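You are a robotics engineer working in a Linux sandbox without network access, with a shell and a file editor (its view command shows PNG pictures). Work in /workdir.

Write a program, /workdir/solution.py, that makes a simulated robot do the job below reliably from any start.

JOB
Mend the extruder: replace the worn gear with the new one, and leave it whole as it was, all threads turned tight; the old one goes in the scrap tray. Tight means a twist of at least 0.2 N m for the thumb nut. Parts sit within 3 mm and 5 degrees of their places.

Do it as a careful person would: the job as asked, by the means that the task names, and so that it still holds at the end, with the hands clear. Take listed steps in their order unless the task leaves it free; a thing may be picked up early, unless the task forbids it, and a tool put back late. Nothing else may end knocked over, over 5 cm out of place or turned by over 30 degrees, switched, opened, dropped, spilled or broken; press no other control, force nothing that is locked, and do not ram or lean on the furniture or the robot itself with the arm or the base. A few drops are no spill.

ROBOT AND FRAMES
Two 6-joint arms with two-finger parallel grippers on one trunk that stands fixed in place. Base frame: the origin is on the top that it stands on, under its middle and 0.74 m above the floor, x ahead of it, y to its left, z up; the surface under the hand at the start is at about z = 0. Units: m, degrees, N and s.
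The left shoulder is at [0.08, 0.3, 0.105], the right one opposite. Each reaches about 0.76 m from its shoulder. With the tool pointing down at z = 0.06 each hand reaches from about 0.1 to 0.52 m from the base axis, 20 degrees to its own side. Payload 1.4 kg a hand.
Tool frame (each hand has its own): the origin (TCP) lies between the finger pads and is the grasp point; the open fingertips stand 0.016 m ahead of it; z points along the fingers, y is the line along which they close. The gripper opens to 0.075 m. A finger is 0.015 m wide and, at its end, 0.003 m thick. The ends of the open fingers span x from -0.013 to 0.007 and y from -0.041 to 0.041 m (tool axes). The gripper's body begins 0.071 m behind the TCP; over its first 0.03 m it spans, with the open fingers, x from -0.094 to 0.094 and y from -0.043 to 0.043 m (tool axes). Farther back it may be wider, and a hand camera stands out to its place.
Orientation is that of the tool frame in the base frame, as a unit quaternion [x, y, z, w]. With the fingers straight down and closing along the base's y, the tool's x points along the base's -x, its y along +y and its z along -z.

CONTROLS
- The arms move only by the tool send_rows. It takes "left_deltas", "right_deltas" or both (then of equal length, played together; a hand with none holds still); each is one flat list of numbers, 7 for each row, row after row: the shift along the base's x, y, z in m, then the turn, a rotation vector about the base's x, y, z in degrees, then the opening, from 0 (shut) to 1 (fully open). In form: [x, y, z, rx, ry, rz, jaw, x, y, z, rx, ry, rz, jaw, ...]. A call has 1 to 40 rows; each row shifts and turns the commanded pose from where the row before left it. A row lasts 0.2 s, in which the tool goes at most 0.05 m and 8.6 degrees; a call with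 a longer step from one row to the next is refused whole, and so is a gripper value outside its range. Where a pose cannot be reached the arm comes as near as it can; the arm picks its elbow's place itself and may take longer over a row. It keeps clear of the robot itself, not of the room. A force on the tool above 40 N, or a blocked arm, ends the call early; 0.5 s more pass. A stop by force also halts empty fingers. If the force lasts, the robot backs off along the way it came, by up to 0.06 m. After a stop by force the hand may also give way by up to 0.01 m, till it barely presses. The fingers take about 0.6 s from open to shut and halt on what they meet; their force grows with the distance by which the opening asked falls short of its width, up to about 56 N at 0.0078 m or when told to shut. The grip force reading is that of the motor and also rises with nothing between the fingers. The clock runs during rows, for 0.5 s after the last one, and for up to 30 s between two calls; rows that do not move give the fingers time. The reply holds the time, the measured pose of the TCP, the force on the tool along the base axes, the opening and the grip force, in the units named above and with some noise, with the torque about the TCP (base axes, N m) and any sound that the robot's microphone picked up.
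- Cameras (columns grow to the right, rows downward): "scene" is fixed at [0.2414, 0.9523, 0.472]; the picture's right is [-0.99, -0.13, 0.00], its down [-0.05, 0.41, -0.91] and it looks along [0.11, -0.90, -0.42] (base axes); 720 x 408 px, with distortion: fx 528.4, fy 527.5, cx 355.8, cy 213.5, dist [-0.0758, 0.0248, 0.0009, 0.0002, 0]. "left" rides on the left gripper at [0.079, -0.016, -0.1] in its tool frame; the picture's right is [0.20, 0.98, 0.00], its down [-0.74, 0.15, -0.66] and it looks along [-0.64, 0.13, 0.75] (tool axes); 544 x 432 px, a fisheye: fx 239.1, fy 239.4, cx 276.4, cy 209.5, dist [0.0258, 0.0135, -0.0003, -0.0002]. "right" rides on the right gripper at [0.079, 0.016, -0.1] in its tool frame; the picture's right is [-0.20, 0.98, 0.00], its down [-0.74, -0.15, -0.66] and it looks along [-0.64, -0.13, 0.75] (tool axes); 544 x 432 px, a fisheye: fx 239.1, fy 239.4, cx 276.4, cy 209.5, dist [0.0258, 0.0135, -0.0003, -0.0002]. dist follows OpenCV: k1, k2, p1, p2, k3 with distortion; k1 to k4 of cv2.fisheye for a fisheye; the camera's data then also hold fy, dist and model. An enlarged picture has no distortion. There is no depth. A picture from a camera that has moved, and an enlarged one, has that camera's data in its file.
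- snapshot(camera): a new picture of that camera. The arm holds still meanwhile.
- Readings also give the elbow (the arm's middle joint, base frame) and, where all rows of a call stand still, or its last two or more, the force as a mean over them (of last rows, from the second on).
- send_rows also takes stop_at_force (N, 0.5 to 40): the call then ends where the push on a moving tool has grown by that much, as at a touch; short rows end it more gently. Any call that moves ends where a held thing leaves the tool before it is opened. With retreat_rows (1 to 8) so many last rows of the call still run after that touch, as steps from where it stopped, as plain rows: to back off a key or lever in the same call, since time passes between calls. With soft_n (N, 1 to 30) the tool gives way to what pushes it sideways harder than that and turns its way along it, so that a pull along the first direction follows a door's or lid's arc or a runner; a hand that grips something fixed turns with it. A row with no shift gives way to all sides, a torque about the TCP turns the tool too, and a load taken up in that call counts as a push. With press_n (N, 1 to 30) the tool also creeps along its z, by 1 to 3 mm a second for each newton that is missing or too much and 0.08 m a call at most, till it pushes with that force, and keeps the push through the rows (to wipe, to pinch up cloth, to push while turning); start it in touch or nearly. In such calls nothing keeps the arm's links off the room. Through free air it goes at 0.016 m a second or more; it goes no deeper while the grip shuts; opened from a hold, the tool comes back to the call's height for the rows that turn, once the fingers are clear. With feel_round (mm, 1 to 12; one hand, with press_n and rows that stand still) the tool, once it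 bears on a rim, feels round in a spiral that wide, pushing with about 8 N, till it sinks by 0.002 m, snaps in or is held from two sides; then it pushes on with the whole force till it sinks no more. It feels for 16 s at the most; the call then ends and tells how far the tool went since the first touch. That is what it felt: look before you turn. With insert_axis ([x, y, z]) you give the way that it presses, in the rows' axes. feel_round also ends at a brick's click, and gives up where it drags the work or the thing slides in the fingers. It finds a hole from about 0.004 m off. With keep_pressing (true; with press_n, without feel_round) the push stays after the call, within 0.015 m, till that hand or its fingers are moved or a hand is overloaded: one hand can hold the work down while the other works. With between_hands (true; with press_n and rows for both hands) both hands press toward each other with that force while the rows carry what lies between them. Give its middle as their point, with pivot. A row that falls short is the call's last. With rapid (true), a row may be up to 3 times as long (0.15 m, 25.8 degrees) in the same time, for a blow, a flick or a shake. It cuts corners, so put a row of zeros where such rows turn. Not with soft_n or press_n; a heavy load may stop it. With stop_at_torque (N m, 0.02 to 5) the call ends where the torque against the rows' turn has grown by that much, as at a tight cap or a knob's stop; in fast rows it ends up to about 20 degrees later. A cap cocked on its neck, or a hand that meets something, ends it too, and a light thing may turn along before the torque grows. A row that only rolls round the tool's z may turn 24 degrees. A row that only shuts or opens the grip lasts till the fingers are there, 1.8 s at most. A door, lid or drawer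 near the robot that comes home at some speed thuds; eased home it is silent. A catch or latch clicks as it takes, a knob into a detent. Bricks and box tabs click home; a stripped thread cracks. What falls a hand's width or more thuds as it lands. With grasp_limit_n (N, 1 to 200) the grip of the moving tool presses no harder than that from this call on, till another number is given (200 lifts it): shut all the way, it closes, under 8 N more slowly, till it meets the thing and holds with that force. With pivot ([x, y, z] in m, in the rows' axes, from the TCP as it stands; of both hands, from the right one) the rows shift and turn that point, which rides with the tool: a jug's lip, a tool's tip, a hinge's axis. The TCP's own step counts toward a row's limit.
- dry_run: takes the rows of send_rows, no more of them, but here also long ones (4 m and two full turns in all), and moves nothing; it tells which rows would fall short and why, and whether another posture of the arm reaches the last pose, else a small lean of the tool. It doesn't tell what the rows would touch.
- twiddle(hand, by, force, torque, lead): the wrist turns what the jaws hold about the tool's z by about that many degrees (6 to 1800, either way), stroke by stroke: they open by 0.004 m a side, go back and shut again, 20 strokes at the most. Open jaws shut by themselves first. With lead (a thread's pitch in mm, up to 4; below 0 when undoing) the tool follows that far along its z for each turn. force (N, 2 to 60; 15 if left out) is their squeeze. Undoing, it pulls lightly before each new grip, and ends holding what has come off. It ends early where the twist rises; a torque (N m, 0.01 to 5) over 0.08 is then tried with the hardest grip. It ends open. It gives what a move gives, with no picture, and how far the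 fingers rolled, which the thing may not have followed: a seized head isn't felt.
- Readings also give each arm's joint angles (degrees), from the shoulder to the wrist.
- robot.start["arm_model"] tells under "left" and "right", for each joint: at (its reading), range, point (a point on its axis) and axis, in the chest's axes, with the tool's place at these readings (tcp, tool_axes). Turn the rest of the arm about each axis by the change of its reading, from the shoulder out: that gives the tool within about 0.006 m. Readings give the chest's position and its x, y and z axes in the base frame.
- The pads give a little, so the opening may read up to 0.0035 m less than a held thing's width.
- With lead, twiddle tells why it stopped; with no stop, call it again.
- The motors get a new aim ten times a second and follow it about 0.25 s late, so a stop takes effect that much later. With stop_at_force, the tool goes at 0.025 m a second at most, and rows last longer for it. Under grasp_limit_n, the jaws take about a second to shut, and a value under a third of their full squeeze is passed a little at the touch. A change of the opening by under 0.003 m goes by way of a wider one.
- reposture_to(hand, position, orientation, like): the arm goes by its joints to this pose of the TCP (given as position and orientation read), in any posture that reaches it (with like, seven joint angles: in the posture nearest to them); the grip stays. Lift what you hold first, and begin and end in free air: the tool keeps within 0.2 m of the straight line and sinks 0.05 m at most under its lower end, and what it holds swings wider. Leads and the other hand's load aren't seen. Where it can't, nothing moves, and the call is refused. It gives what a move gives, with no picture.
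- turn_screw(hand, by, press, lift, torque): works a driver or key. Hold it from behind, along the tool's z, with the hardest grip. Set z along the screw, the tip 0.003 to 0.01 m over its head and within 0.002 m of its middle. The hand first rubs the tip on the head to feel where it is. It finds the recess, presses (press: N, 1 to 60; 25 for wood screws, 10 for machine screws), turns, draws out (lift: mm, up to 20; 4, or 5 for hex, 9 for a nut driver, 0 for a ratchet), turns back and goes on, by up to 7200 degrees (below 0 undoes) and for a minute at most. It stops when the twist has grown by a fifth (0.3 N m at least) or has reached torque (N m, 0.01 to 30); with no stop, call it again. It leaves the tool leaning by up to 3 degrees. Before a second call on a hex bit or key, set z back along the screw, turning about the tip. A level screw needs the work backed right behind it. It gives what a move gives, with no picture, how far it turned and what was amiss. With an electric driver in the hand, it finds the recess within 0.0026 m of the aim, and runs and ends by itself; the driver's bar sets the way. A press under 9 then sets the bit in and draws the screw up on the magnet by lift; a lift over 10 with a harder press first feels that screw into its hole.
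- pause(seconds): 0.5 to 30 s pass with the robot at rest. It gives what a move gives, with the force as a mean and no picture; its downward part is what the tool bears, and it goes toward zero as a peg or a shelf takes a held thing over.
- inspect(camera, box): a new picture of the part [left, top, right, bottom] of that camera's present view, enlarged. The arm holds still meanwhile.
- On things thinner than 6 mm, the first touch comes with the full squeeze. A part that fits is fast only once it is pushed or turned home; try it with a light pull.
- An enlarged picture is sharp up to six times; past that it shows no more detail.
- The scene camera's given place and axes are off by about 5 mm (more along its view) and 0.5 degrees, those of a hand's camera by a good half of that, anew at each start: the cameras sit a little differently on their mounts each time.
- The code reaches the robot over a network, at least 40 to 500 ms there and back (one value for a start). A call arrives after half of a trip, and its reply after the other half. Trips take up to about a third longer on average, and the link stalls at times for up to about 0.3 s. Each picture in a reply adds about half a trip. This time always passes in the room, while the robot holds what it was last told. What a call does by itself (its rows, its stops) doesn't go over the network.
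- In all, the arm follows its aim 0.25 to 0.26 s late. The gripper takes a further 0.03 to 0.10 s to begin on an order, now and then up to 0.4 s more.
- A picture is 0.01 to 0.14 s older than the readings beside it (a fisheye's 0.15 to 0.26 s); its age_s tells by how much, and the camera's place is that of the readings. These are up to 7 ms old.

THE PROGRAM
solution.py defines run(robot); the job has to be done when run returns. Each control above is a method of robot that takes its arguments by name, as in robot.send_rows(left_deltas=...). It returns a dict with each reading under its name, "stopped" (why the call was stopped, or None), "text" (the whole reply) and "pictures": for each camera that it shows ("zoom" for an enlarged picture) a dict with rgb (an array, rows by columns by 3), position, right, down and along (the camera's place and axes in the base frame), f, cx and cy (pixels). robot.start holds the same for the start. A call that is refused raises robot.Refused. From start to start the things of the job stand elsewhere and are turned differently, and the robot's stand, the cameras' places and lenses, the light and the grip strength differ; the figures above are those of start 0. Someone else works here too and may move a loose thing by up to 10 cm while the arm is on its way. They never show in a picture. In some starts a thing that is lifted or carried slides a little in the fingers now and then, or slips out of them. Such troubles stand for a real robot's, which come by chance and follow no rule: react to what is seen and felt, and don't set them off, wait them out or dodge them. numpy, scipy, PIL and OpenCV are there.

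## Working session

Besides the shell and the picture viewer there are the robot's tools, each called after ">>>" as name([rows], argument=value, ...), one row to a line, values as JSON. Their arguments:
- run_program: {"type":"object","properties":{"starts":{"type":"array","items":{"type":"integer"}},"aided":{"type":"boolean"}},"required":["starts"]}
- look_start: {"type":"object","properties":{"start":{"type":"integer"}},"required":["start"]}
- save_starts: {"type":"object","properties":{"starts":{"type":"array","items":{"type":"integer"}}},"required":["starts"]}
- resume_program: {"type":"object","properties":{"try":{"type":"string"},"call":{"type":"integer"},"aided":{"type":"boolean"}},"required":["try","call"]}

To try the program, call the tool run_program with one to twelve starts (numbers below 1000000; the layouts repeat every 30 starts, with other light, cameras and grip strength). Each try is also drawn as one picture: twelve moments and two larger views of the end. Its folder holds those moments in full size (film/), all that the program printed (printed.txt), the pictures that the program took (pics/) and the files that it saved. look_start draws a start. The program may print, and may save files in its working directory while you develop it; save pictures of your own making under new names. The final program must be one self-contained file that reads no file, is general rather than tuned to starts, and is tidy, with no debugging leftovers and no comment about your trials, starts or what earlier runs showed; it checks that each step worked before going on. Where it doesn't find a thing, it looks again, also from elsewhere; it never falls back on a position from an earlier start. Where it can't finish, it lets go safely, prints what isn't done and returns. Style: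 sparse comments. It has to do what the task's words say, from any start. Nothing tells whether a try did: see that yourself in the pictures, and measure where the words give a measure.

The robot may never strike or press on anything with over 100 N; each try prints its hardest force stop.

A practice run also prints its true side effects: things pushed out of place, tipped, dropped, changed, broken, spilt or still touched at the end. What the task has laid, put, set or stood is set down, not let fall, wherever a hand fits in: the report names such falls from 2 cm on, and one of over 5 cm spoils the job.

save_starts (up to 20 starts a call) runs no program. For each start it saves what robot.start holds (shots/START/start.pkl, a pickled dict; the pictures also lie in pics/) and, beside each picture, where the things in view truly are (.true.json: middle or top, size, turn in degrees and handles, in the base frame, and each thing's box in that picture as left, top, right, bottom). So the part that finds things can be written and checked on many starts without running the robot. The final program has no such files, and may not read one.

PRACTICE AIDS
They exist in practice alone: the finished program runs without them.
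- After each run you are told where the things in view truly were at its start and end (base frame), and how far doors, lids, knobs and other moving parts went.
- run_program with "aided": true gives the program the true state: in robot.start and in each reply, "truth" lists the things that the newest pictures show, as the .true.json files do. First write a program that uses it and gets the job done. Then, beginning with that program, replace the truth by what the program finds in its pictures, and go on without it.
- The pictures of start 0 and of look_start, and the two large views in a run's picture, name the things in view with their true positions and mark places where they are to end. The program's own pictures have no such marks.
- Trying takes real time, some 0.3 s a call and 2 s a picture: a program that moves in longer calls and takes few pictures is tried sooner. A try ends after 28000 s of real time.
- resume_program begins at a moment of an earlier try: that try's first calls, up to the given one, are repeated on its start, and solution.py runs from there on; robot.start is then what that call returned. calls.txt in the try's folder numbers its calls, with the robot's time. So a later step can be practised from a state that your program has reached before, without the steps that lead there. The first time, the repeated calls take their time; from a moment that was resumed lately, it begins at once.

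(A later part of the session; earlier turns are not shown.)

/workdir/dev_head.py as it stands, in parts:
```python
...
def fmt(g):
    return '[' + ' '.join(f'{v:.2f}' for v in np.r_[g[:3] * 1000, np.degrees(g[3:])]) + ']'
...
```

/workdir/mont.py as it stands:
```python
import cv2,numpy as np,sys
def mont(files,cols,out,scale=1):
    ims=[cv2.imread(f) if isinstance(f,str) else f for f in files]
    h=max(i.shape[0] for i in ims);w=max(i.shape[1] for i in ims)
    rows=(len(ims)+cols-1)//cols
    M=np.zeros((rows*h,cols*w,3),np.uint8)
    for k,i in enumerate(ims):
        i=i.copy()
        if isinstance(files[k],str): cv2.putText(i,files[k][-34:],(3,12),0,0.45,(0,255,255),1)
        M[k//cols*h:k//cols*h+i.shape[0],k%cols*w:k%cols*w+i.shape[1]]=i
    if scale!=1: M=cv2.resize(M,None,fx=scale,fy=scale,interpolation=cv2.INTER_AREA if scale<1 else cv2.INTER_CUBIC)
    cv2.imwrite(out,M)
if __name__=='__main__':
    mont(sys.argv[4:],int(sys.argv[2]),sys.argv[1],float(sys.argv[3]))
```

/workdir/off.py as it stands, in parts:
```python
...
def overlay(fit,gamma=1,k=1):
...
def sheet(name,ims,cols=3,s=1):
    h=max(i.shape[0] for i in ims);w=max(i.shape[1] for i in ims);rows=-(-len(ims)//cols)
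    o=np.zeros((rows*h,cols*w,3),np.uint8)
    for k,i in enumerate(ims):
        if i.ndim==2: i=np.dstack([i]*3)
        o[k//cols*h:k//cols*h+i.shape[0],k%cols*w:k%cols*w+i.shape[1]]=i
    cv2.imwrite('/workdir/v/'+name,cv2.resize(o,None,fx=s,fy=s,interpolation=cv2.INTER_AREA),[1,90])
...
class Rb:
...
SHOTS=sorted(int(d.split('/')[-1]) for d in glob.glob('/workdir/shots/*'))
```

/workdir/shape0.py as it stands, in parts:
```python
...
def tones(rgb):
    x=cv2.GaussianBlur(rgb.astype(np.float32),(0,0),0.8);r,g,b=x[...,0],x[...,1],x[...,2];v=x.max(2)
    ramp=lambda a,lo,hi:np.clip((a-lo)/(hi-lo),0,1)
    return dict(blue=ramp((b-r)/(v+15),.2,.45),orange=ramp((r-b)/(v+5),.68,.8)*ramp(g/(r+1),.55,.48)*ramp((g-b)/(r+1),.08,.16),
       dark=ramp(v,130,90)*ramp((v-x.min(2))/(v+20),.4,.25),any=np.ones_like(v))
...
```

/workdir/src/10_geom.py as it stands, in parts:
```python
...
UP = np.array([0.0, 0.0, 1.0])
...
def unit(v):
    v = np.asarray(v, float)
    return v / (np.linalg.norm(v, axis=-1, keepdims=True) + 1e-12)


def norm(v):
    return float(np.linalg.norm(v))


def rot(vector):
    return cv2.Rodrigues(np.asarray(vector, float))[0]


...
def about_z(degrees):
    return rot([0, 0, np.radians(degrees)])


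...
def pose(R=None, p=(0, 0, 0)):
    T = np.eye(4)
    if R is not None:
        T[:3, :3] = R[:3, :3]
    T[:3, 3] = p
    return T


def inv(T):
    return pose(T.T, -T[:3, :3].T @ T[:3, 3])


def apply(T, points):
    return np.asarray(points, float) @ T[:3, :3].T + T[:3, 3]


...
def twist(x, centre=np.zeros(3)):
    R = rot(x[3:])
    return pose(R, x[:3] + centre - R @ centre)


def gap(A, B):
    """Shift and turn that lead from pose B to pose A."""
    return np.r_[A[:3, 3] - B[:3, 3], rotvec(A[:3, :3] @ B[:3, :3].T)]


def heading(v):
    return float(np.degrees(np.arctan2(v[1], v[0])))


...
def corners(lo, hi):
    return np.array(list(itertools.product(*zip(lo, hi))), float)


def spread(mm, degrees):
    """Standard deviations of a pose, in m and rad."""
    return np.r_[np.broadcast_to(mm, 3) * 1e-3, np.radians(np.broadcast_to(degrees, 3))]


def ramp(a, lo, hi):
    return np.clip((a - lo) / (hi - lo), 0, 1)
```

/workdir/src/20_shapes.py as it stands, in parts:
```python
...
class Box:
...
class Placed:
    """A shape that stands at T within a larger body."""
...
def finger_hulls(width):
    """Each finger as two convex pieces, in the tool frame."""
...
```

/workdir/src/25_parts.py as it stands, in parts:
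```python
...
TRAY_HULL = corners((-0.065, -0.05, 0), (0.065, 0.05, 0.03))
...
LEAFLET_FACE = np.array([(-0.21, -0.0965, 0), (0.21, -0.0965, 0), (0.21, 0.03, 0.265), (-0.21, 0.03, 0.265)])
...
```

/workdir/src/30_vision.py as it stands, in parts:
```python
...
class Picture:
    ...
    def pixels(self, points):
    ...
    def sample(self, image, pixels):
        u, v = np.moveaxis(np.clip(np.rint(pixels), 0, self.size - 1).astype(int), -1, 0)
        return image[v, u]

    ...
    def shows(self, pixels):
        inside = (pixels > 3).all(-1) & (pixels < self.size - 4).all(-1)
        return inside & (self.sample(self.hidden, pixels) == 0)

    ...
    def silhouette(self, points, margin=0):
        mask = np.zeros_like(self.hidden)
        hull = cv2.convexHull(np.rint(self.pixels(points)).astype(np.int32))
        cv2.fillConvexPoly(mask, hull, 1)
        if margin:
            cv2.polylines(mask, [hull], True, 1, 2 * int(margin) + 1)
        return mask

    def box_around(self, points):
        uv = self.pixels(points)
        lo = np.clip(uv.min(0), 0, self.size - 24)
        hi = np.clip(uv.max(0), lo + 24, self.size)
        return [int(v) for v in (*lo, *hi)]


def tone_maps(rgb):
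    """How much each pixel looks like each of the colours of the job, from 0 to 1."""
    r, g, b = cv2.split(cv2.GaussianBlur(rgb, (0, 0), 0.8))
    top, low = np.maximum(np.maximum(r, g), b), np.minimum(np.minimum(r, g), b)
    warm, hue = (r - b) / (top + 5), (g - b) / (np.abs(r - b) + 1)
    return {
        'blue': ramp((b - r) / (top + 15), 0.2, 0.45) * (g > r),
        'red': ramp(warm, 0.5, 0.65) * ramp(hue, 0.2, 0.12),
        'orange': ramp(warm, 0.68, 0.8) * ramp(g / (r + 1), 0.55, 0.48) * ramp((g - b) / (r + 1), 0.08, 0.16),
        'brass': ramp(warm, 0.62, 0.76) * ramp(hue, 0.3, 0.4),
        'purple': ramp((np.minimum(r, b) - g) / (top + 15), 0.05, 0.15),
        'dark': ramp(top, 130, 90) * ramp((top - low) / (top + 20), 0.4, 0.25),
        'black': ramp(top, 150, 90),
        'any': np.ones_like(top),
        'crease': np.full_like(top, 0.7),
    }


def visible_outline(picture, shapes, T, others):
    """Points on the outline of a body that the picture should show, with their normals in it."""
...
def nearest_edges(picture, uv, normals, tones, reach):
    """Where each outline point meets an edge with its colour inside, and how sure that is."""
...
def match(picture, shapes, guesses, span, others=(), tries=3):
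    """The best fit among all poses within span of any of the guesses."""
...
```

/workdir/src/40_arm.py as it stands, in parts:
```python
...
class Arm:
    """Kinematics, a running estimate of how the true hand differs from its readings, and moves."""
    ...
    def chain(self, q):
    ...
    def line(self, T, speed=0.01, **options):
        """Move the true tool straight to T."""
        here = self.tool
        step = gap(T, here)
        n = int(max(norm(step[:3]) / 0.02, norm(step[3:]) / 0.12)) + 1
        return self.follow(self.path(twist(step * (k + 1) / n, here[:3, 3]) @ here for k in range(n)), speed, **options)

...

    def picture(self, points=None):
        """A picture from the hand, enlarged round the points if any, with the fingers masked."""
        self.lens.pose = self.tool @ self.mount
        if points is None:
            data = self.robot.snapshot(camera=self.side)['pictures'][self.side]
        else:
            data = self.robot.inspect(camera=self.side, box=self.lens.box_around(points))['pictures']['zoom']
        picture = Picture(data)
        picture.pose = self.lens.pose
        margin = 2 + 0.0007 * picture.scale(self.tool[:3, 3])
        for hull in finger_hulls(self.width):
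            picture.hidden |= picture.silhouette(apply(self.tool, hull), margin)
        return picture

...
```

View /workdir/v/a.jpg

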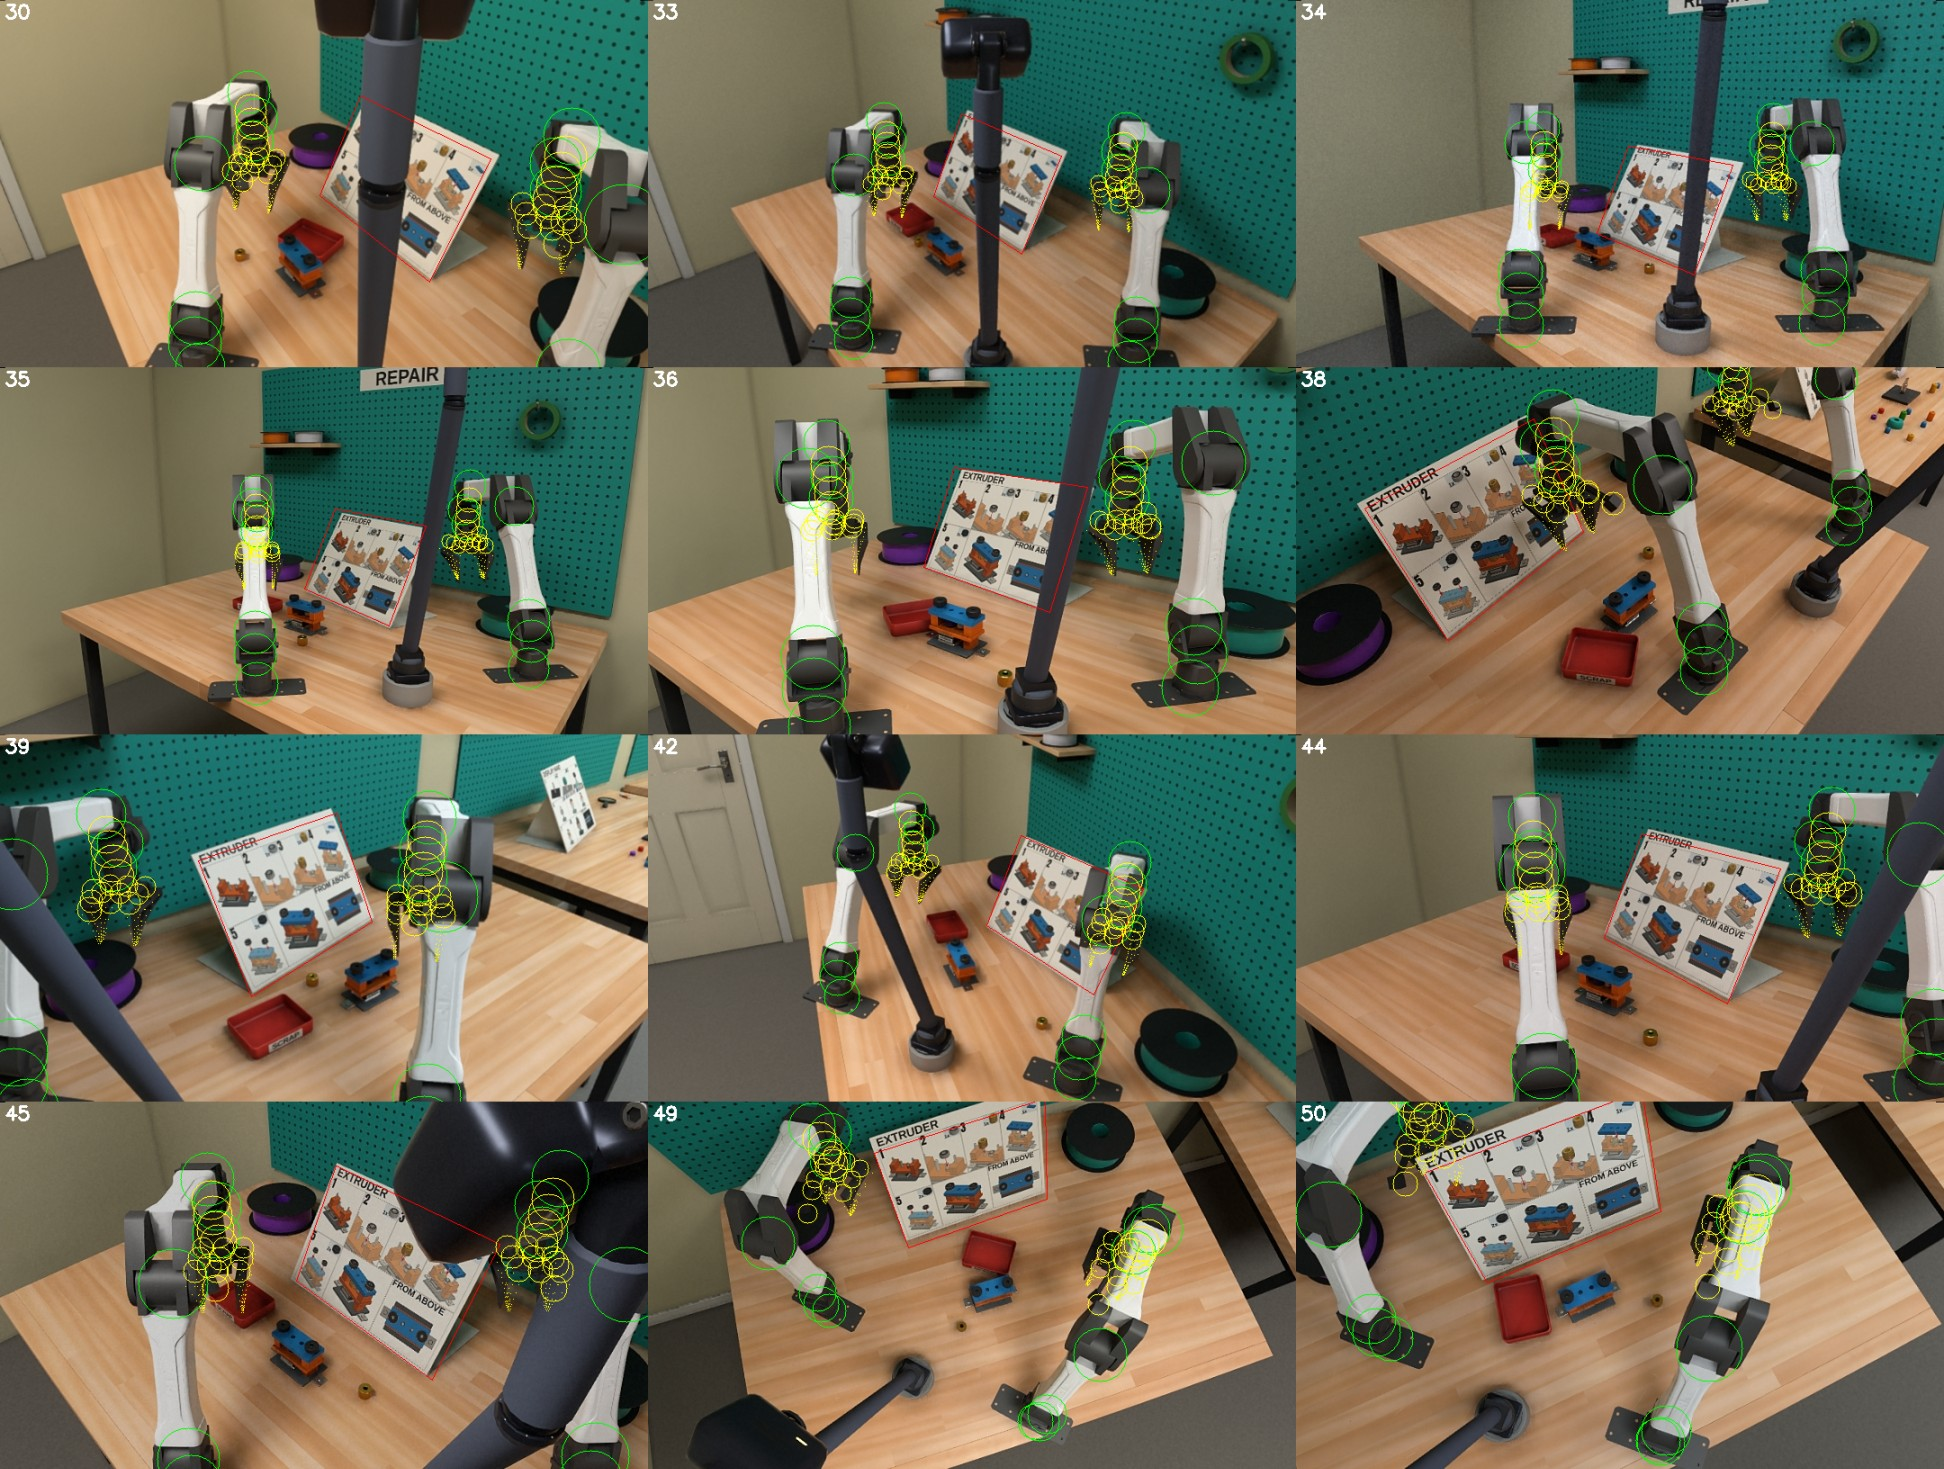

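View /workdir/v/b.jpg

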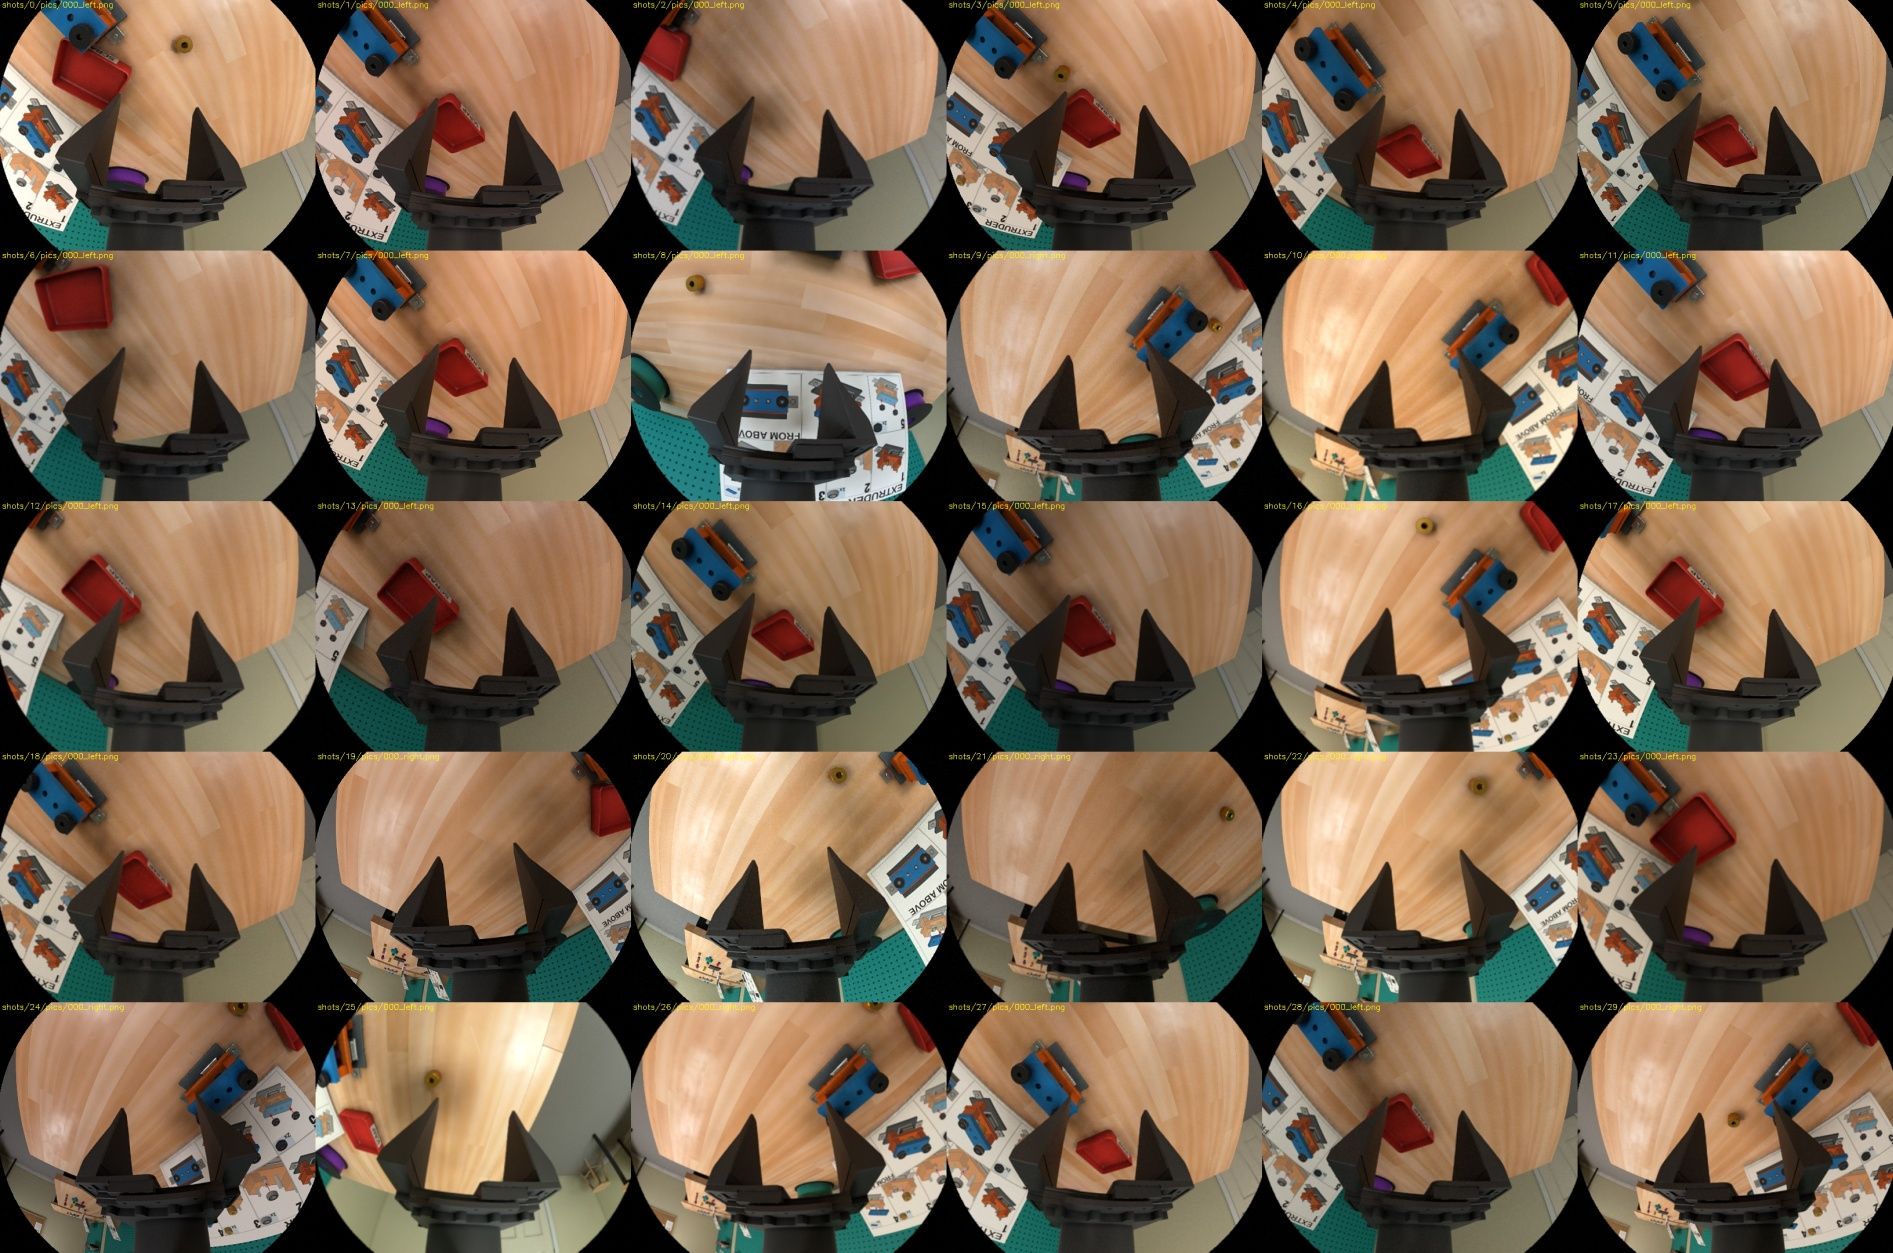

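```bash
cd /workdir && cat > t13.py <<'E'
exec(open('off.py').read())
for n in SHOTS[::2]:
    r=Rb(n);p=Picture(r.start['pictures']['scene'])
    L=r.T['leaflet'];m=p.silhouette(apply(L,LEAFLET_FACE))>0
    px=p.rgb[m];v=px.min(1);paper=np.median(px[(v>np.percentile(v,60))&(v<np.percentile(v,85))],0)
    E=r.T['extruder cover'];g=np.random.rand(3000,3)*[.5,.8,0]+[.05,-.4,0];w=p.sample(p.rgb,p.pixels(g));w=w[(w[:,0]>w[:,1]*1.1)&(w[:,1]>w[:,2]*1.1)]
    G=r.T['new gear'];c=apply(G,.0105*UP);gp=p.sample(p.rgb,p.pixels(c+np.random.randn(600,3)*.012));gp=gp[np.argsort((gp[:,2]+3)/(gp[:,1]+3))[:80]]
    T=r.T['scrap tray'];tp=p.sample(p.rgb,p.pixels(apply(T,.015*UP)+np.random.randn(600,3)*.02));tp=tp[np.argsort((tp[:,1]+3)/(tp[:,0]+3))[:200]]
    print(n,'paper',paper,'wood',np.median(w,0),np.percentile(w,97,0),'gear',np.median(gp,0),'tray',np.median(tp,0),'yaw L-E',round((heading(L[:,0])-heading(E[:,0])+180)%360-180),np.round(apply(inv(E),L[:3,3])[:2],2))
E
python3 t13.py
```

```text
0 paper [224. 208. 191.] wood [217. 158. 112.] [247. 192. 148.] gear [158.5  83.   15. ] tray [139.  29.  21.] yaw L-E 0 [-0.04  0.33]
2 paper [208. 203. 200.] wood [162. 122.  94.] [214. 172. 142.] gear [90. 63. 16.] tray [146.   33.   29.5] yaw L-E -1 [-0.09  0.28]
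4 paper [213. 204. 186.] wood [188.5 142.   95. ] [223. 179. 137.] gear [117.  61.  10.] tray [70.  36.5 29. ] yaw L-E -8 [0.05 0.25]
6 paper [202. 203. 201.] wood [182. 142. 108.] [206.  171.7 141.7] gear [121.  70.  14.] tray [52.  29.5 26. ] yaw L-E -7 [-0.11  0.35]
8 paper [166. 164. 152.] wood [174. 136.  99.] [200. 165. 131.] gear [102.   53.    2.5] tray [143.  31.  25.] yaw L-E 8 [-0.1   0.34]
10 paper [198. 190. 172.] wood [153. 113.  78.] [206.   161.   118.15] gear [87. 49.  6.] tray [119.   25.5  19. ] yaw L-E 7 [-0.1   0.25]
12 paper [224. 226. 224.] wood [201. 160. 123.] [230. 192. 157.] gear [88.  60.5 15. ] tray [125.5  28.   23. ] yaw L-E 19 [-0.03  0.31]
14 paper [174. 160. 139.] wood [156. 111.  72.] [193.  150.  112.1] gear [104.  50.   4.] tray [97.5 16.  10. ] yaw L-E -16 [0.03 0.3 ]
16 paper [243. 234. 215.] wood [207. 161. 118.] [255. 215. 169.] gear [146.   81.5  15. ] tray [155.5  43.   35. ] yaw L-E -10 [0.09 0.28]
18 paper [208. 201. 182.] wood [182. 137.  93.] [204.   162.16 122.  ] gear [89. 52.  4.] tray [109.  19.  13.] yaw L-E 11 [-0.02  0.28]
20 paper [216. 218. 207.] wood [198. 159. 119.] [241. 208. 169.] gear [131.  75.  11.] tray [143.  38.  31.] yaw L-E -1 [0.02 0.23]
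22 paper [212. 204. 184.] wood [170. 127.  87.] [218. 173. 132.] gear [94. 68. 21.] tray [157.  42.  33.] yaw L-E 10 [0.05 0.31]
24 paper [211. 205. 200.] wood [168. 131. 100.] [207. 165. 135.] gear [102.   55.5   8. ] tray [108.   21.   17.5] yaw L-E 2 [0.09 0.19]
26 paper [198. 155. 143.] wood [198. 143. 102.] [244. 189. 146.] gear [122.   60.5   9. ] tray [24.5 19.  15.5] yaw L-E 7 [-0.    0.29]
28 paper [215. 207. 194.] wood [196.  148.5 105. ] [232. 185. 145.] gear [113.5  79.5  20. ] tray [105.  22.  16.] yaw L-E -5 [-0.07  0.3 ]
30 paper [204. 191. 172.] wood [180. 133.  88.] [214. 170. 127.] gear [132.   72.5  12. ] tray [107.  20.  12.] yaw L-E 0 [-0.04  0.33]
34 paper [190. 190. 185.] wood [172. 134. 101.] [206. 167. 135.] gear [114.  61.  10.] tray [101.  19.  16.] yaw L-E -8 [0.05 0.25]
36 paper [204. 196. 181.] wood [173. 133.  93.] [214.14 168.   129.  ] gear [126.  67.   9.] tray [116.  22.  16.] yaw L-E -7 [-0.11  0.35]
39 paper [208. 211. 205.] wood [163. 130.  99.] [204. 169. 134.] gear [94.  52.5  8. ] tray [126.  29.  24.] yaw L-E 11 [-0.    0.28]
44 paper [189. 180. 169.] wood [164. 120.  84.] [191. 148. 116.] gear [102.  53.   5.] tray [207.  203.  203.5] yaw L-E -16 [0.03 0.3 ]
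49 paper [194. 187. 172.] wood [164. 124.  87.] [208. 165. 129.] gear [110.5  76.   27. ] tray [121.5  28.   22. ] yaw L-E 4 [0.03 0.33]
51 paper [157. 141. 127.] wood [172. 125.  88.] [214. 159. 126.] gear [115.  58.   8.] tray [126.  24.  17.] yaw L-E -7 [-0.1   0.35]
54 paper [221. 220. 209.] wood [183. 150. 112.] [229. 199. 160.] gear [120.  67.  11.] tray [107.  23.  17.] yaw L-E 2 [0.09 0.19]
57 paper [230. 220. 203.] wood [201. 152. 105.] [228. 183. 138.] gear [104.  58.  12.] tray [45. 31. 27.] yaw L-E 7 [0.06 0.25]
66 paper [196. 175. 150.] wood [161. 113.  72.] [200.   153.56 117.56] gear [111.  54.   6.] tray [108.  17.  10.] yaw L-E -7 [-0.11  0.35]
```

```bash
cd /workdir && python3 - <<'E'
import re
p='src/30_vision.py';s=open(p).read()
s=s.replace("""        'dark': ramp""","""        'paper': ramp((top - low) / (top + 5), 0.3, 0.2) * ramp(top, 130, 160),
        'dark': ramp""")
s=s.replace('''    def box_around(self''','''    def patches(self, tone, places, radius):
        """For each place, how much more of the colour there is within that radius than round it."""
        uv = self.pixels(places)
        pixel_radius = radius * self.focal[0] / np.linalg.norm(places - self.pose[:3, 3], axis=1, keepdims=True)
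        sums = cv2.integral(np.dstack([self.tones[tone], self.tones['any']]) * (self.hidden == 0)[..., None])

        def within(r):
            (u0, v0), (u1, v1) = (np.clip(np.rint(uv + 0.5 + s * r), 0, self.size).astype(int).T for s in (-1, 1))
            return (sums[v1, u1] - sums[v0, u1] - sums[v1, u0] + sums[v0, u0]).T

        inner, area = within(pixel_radius), 4 * pixel_radius[:, 0] ** 2
        outer = within(2 * pixel_radius) - inner
        return inner[0] / (0.5 * inner[1] + 0.5 * area) - outer[0] / (outer[1] + 1)

    def box_around(self''')
open(p,'w').write(s)
p='src/40_arm.py';s=open(p).read()
s=s.replace('''    def picture(self''','''    def links(self):
        """Convex pieces that hold the arm as it stands."""
        tool, joints = self.tool, self.chain(self.q)[1]
        ball = 0.047 * unit([c for c in itertools.product((-1, 0, 1), repeat=3) if any(c)])
        bend = joints[2] + 0.06 * unit(joints[2] - joints[1])
        limbs = ([self.foot, joints[1]], joints[1:3], [bend, *joints[2:4]], [*joints[3:], apply(tool, (-0.045, 0, -0.11))])
        hand = [corners((-0.1, -0.06, -0.1), (0.015, 0.06, -0.055)), corners((0, -0.035, -0.13), (0.105, 0.035, -0.09))]
        plate = self.foot + corners((-0.036, -0.1, 0), (0.036, 0.1, 0.008))
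        return [plate, *(np.vstack([end + ball for end in ends]) for ends in limbs),
                *(apply(tool, hull) for hull in hand + finger_hulls(self.width))]

    def picture(self''')
open(p,'w').write(s)
E
cat > t13.py <<'E'
exec(open('off.py').read())
LEAFLET=[Placed(Box((-210,0,0),(210,1,294),0,'paper'),pose(rot([-np.arctan2(.1265,.265),0,0]),(0,-.0965,0)))]
ims=[]
for n in SHOTS[int(sys.argv[1])::2]:
    r=Rb(n);p=Picture(r.start['pictures']['scene']);t=time.time()
    for s in ('left','right'):
        for h in Arm(r,s).links(): p.hidden|=p.silhouette(h)
    p.hidden|=cv2.dilate(cv2.erode((p.tones['dark']>.5).astype(np.uint8),np.ones((15,15))),np.ones((19,19)))
    L=r.T['leaflet']
    G=np.array(list(itertools.product(np.arange(0,1,.02),np.arange(-.8,.8,.02),[.13])))
    sc=p.patches('paper',G,.14);c=G[sc.argmax()]*[1,1,0]
    f=match(p,LEAFLET,[pose(about_z(heading(c)-90+a),c) for a in range(-90,91,15)],spread((120,120,8),(.5,.5,8)))
    print(n,f'{sc.max():.2f}',np.round((c-L[:3,3])*1000),f'{f.quality:.2f} {f.count}',fmt(gap(inv(L)@f.pose,np.eye(4))),f'{time.time()-t:.1f}s')
    p.rgb[p.hidden>0]*=.4
    ims+=overlay(f)
sheet(f'a{sys.argv[1]}.jpg',ims,4,.66)
E
python3 t13.py 0 > v/o0 & python3 t13.py 1 > v/o1; wait; cat v/o0 v/o1
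```

```text
0 0.41 [142. -57.   0.] 0.98 430 [-2.07 -11.20 20.28 -2.01 0.42 1.12] 2.0s
2 0.45 [-6. -2.  0.] 0.99 749 [19.21 -3.60 18.21 -4.68 -1.65 -1.12] 2.9s
4 0.43 [47. -8.  0.] 0.99 809 [8.96 -2.52 22.69 -4.59 -0.69 -1.83] 2.1s
6 0.44 [52. 25.  0.] 0.98 679 [-13.39 -14.47 18.67 -2.94 0.95 1.76] 1.6s
8 0.31 [ 95. -20.   0.] 0.98 508 [24.15 -15.53 17.49 -3.36 -0.44 -1.48] 1.7s
10 0.46 [-12.  22.   0.] 0.99 611 [-13.70 -18.68 17.69 -3.70 0.85 1.83] 2.1s
12 0.53 [19. 29.  0.] 0.98 474 [20.87 -15.36 28.44 -2.69 0.49 0.50] 1.8s
14 0.42 [104. -26.   0.] 0.97 439 [18.64 0.25 15.61 -2.75 0.23 -0.95] 1.4s
16 0.50 [-2. 18.  0.] 0.98 778 [-16.64 -18.64 13.37 -4.25 0.49 0.17] 1.9s
18 0.43 [ 10. -14.   0.] 0.99 787 [13.44 -7.95 22.60 -4.17 -0.45 -0.46] 2.1s
20 0.24 [  99. -133.    0.] 0.78 298 [15.16 35.86 -0.11 0.88 -1.05 -11.56] 1.8s
22 0.41 [ 98. -31.   0.] 0.96 556 [-2.94 -5.24 18.39 -3.68 -0.06 -0.44] 1.9s
24 0.51 [76. 40.  0.] 0.89 532 [-33.67 -15.95 8.37 -3.43 0.39 0.75] 1.6s
26 0.39 [-25.  48.   0.] 0.94 383 [14.83 25.00 -4.03 -2.73 -1.14 -1.19] 2.0s
28 0.43 [ 3. 27.  0.] 0.99 829 [2.01 -16.64 13.82 -5.11 -0.63 -1.73] 1.9s
30 0.37 [ 22. -77.   0.] 0.98 570 [16.46 -9.78 15.14 -3.86 -0.34 -1.20] 2.0s
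34 0.43 [-33.  -8.   0.] 0.96 598 [33.80 -15.62 12.79 -3.87 -0.06 -1.38] 1.9s
36 0.51 [-48.  25.   0.] 0.98 390 [16.16 -5.09 -0.34 -2.67 -0.42 -0.69] 1.6s
39 0.52 [-19.  33.   0.] 0.99 615 [-20.02 -22.02 21.36 -3.91 0.31 1.26] 2.4s
44 0.45 [24. -6.  0.] 0.99 663 [17.44 -15.50 17.82 -3.80 -0.16 -0.67] 1.9s
49 0.39 [-15.  21.   0.] 0.99 706 [-1.59 15.09 6.66 -5.26 0.62 0.33] 1.9s
51 0.21 [ 31. 137.   0.] 0.61 129 [-122.50 8.30 13.08 -0.10 0.28 -0.02] 1.9s
54 0.46 [96.  0.  0.] 0.66 331 [24.57 21.48 -1.32 -3.08 -0.13 -1.54] 1.8s
57 0.45 [ -3. -12.   0.] 0.98 845 [-8.90 -2.26 19.56 -4.56 -0.77 -0.39] 2.6s
66 0.28 [32. 45.  0.] 0.96 599 [23.30 -17.94 13.23 -3.00 -0.11 -1.46] 1.6s
1 0.48 [15. -4.  0.] 0.99 835 [4.79 -5.10 23.35 -4.17 -0.00 -0.95] 3.2s
3 0.51 [ 24. -17.   0.] 0.98 833 [7.69 -5.23 16.06 -4.38 -0.41 -0.74] 2.7s
5 0.43 [  97. -144.    0.] 0.99 657 [13.82 0.34 29.78 -3.03 0.44 -1.99] 1.7s
7 0.39 [-13.  19.   0.] 1.00 774 [4.08 -10.58 -8.02 -6.11 -1.12 -0.63] 2.2s
9 0.49 [-39.  33.   0.] 0.98 813 [-22.02 -8.02 8.01 -4.62 0.87 1.31] 2.0s
11 0.43 [  4. -45.   0.] 0.97 655 [13.67 -28.99 11.76 -3.94 -0.21 -0.20] 1.7s
13 0.31 [-51.  35.   0.] 0.96 423 [-3.75 2.66 0.90 -0.43 0.38 -0.48] 1.5s
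15 0.40 [3. 4. 0.] 0.94 774 [-0.50 9.09 12.76 -3.03 0.57 0.54] 2.0s
17 0.27 [-119.  -78.    0.] 0.94 613 [-9.17 -16.14 3.80 -3.51 0.29 0.98] 1.6s
19 0.54 [-35.  61.   0.] 0.98 677 [-10.47 -4.17 3.99 -3.76 -0.31 0.84] 1.6s
21 0.17 [ 591. -463.    0.] 0.31 218 [789.43 115.83 -2.23 0.40 0.11 38.08] 1.9s
23 0.45 [15.  4.  0.] 0.98 824 [14.41 -19.14 33.06 -3.77 -0.39 -1.37] 1.9s
25 0.51 [-290.  770.    0.] 0.41 213 [244.59 -838.70 -2.18 -0.10 -0.02 113.41] 2.0s
27 0.52 [217. -52.   0.] 0.92 667 [-4.68 15.32 12.89 -3.20 0.27 0.91] 1.4s
29 0.49 [-15.  32.   0.] 0.96 784 [-27.25 -13.68 23.75 -4.12 1.09 0.95] 1.9s
33 0.37 [  4. -17.   0.] 0.94 614 [-5.66 10.63 8.80 -3.37 0.68 0.78] 2.2s
35 0.48 [-123.   16.    0.] 0.96 522 [23.19 -10.08 -5.95 -2.93 -0.41 -1.39] 2.1s
38 0.33 [35. 60.  0.] 0.98 675 [-5.63 -13.94 19.12 -2.81 -0.52 -0.46] 2.2s
42 0.48 [19. 69.  0.] 0.87 418 [28.91 -25.53 13.97 -1.89 0.59 0.19] 1.8s
45 0.39 [43. 44.  0.] 0.92 540 [-5.08 -13.44 7.11 -3.62 -0.39 -0.98] 1.9s
50 0.42 [-21.  27.   0.] 0.85 415 [-4.19 6.63 12.13 -4.39 -0.61 -1.53] 2.6s
53 0.27 [ 155. -776.    0.] 0.57 111 [534.03 556.11 -0.55 -0.01 0.04 48.76] 0.7s
55 0.43 [90. 30.  0.] 0.84 540 [-11.66 -1.79 12.09 -3.02 0.32 0.47] 1.8s
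65 0.51 [-63.  -4.   0.] 0.99 853 [13.08 -10.05 14.44 -3.50 -0.01 -1.03] 1.8s
79 0.40 [-35.  21.   0.] 0.99 561 [-25.06 -11.09 16.18 -3.54 0.64 1.93] 1.8s
```

```bash
cd /workdir && cat > t14.py <<'E'
exec(open('off.py').read())
def model(p): return [Placed(Box((-p['w'],0,p['z0']),(p['w'],1,p['h']),0,'paper'),pose(rot([-np.radians(p['a']),0,0]),(0,p['y']*1e-3,0)))]
par=dict(w=210,z0=2,h=300,a=29,y=-96);items=[]
for n in SHOTS:
    r=Rb(n);p=Picture(r.start['pictures']['scene'])
    for s in ('left','right'):
        for h in Arm(r,s).links(): p.hidden|=p.silhouette(h)
    L=r.T['leaflet'];f=match(p,model(par),[L],spread(15,2))
    if f.quality>.95 and f.count>500:
        P,uv,nn,tones=visible_outline(p,model(par),f.pose,());q,sc=nearest_edges(p,uv,nn,tones,3)
        loc=apply(inv(model(par)[0].pose),P)*1000;u=loc[:,0]/par['w'];v=(loc[:,2]-par['z0'])/(par['h']-par['z0']);items.append((p,L,u[::4],v[::4],q[::4],nn[::4]))
from scipy.optimize import least_squares
def res(x):
    w,z0,h,a,y=x[:5];o=[]
    for k,(p,L,u,v,q,nn) in enumerate(items):
        e=x[5+6*k:11+6*k];P=apply(twist(e*spread(5,.5),p.pose[:3,3])@L@pose(rot([-np.radians(a),0,0]),(0,y*1e-3,0)),np.c_[u*w,0*u,z0+v*(h-z0)]*1e-3)
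        o+=[((p.pixels(P)-q)*nn).sum(1),e]
    return np.concatenate(o)
items=items[:24]
s=least_squares(res,np.r_[210,2,300,29,-96,np.zeros(6*len(items))],loss='soft_l1',max_nfev=15);print(len(items),s.x[:5])
E
python3 t14.py
```

```text
24 [211.36   3.89 306.45  29.87 -94.5 ]
```

View /workdir/v/a1.jpg

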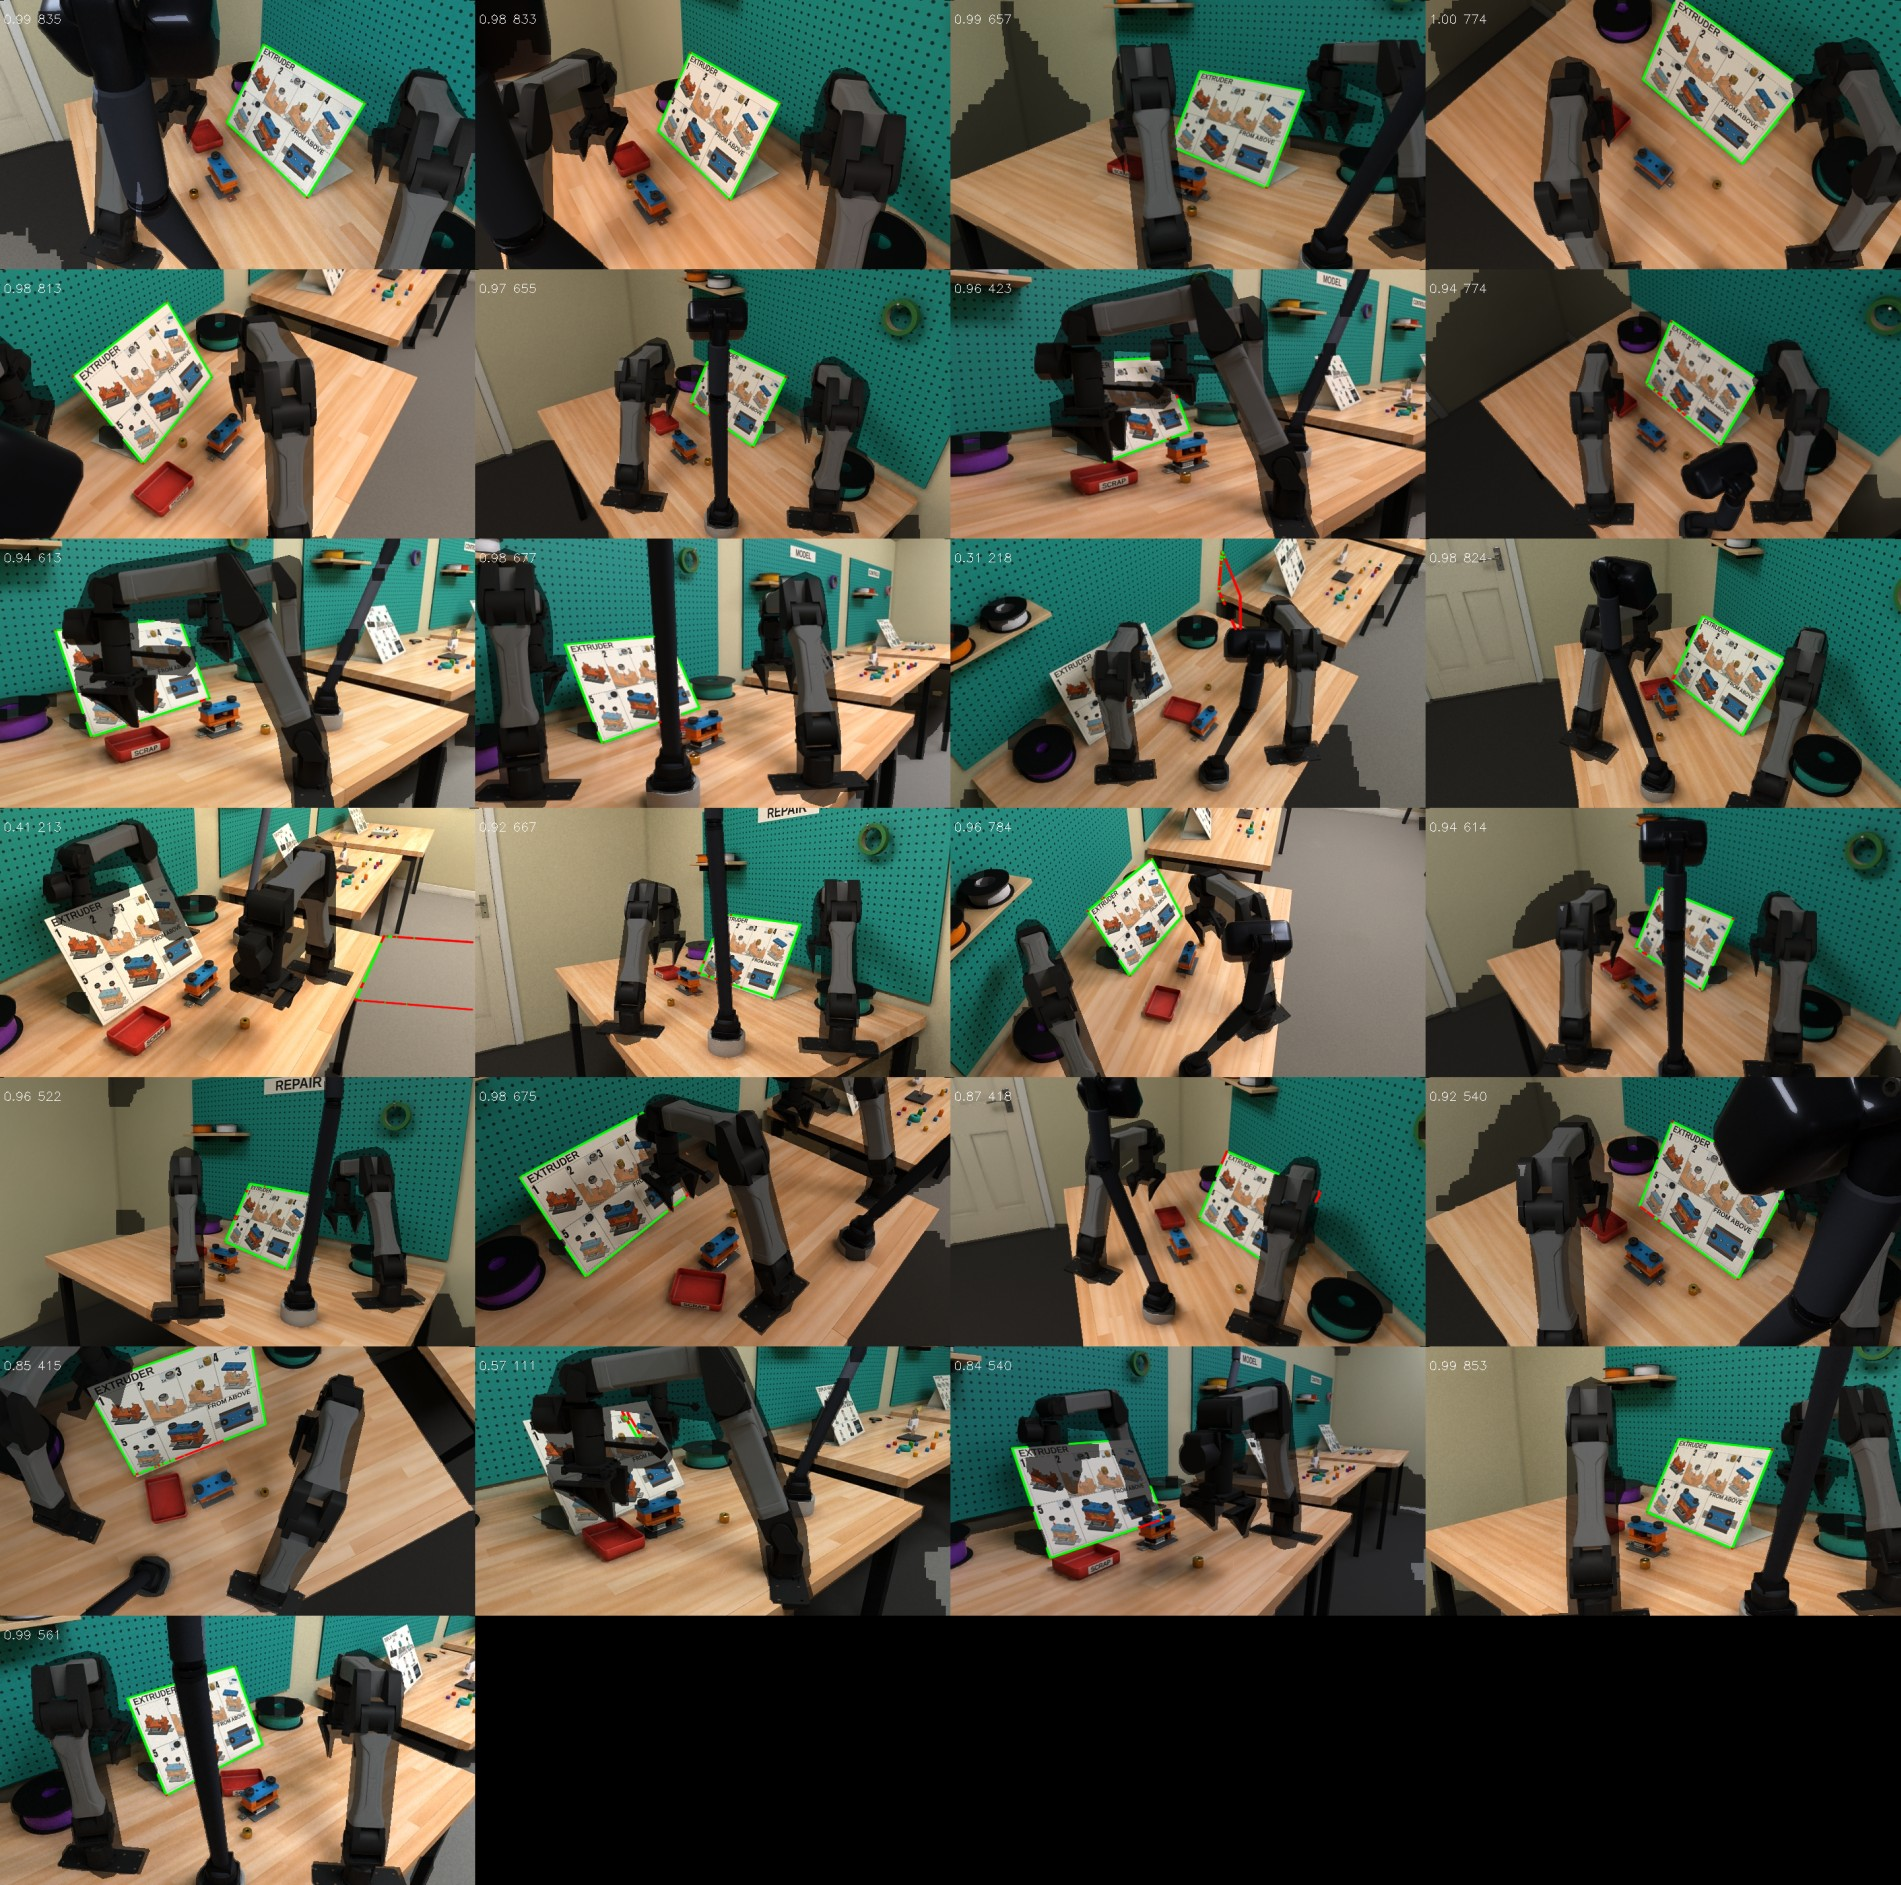

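```bash
cd /workdir && cat > t14.py <<'E'
exec(open('off.py').read())
xs=np.arange(-.45,.15,.002);zs=np.arange(0,.9,.002)[::-1];ys=np.arange(-.2,.2,.002)
G=np.stack(np.broadcast_arrays(xs[None],0,zs[:,None]),-1);acc=0;cnt=0
G2=np.stack(np.broadcast_arrays(-.15,ys[None],zs[:,None]),-1);G=np.concatenate([G,G2],1)
for n in SHOTS:
    p=Picture(Rb(n).start['pictures']['scene']);uv=p.pixels(G);ok=p.shows(uv)
    acc=acc+ok*p.sample(p.tones['dark'],uv);cnt=cnt+ok
im=cv2.applyColorMap((255*acc/(cnt+.5)).astype(np.uint8),cv2.COLORMAP_JET);im=cv2.resize(im,None,fx=2,fy=2)
for z in np.arange(0,.9,.1): cv2.line(im,(0,int(900-z*1000)),(1000,int(900-z*1000)),(255,255,255));cv2.putText(im,f'{z:.1f}',(0,int(898-z*1000)),0,.5,(255,255,255))
for x in np.arange(-.4,.15,.1): cv2.line(im,(int(450+x*1000),0),(int(450+x*1000),900),(255,255,255))
cv2.imwrite('v/a.jpg',im)
ims=[]
for n,c in((6,'left'),(11,'left'),(12,'left'),(9,'scene'),(38,'scene'),(17,'scene')):
    r=Rb(n);p=Picture(r.start['pictures'][c]);b=p.box_around(apply(r.T['scrap tray'],TRAY_HULL*1.4));im=p.rgb[b[1]:b[3],b[0]:b[2],::-1].astype(np.uint8);k=450/max(im.shape);ims.append(cv2.resize(im,None,fx=k,fy=k,interpolation=cv2.INTER_CUBIC))
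sheet('b.jpg',ims,3)
mont(['v/a.jpg','v/b.jpg'],2,'v/a.jpg',.6)
E
python3 t14.py; grep -h "cover" runs/012_start28/*.txt | head -20 | cut -c1-250; ls runs/012_start28 | grep -v jpg
```

```text
[124] held cover 0.98 178 [0.70 0.24 0.47 0.16 -0.33 -0.05]
[124]   truth cover est-true [-0.4 -0.9  0.8] tilt 0.4 0
[126] held cover 0.99 180 [-0.10 -0.08 -0.16 -0.00 0.14 -0.01]
[126]   truth cover est-true [0.2 1.4 0.1] tilt 0.2 0
[135] measure cover 0.99 224 tone 0.96 [0.48 -0.52 1.35 -0.24 -0.00 0.02]
[135]   truth cover est-true [-0.2 -0.3  0.3] tilt 0.5 0
[190] measure cover 0.11 30 tone 0.02 [-14.59 4.43 1.41 0.06 0.40 -0.57]
RESULT the cover is not where it was
calls.txt
dev.txt
film
film.png
log.pkl
pics
printed.txt
solution.py
state_open.txt
```

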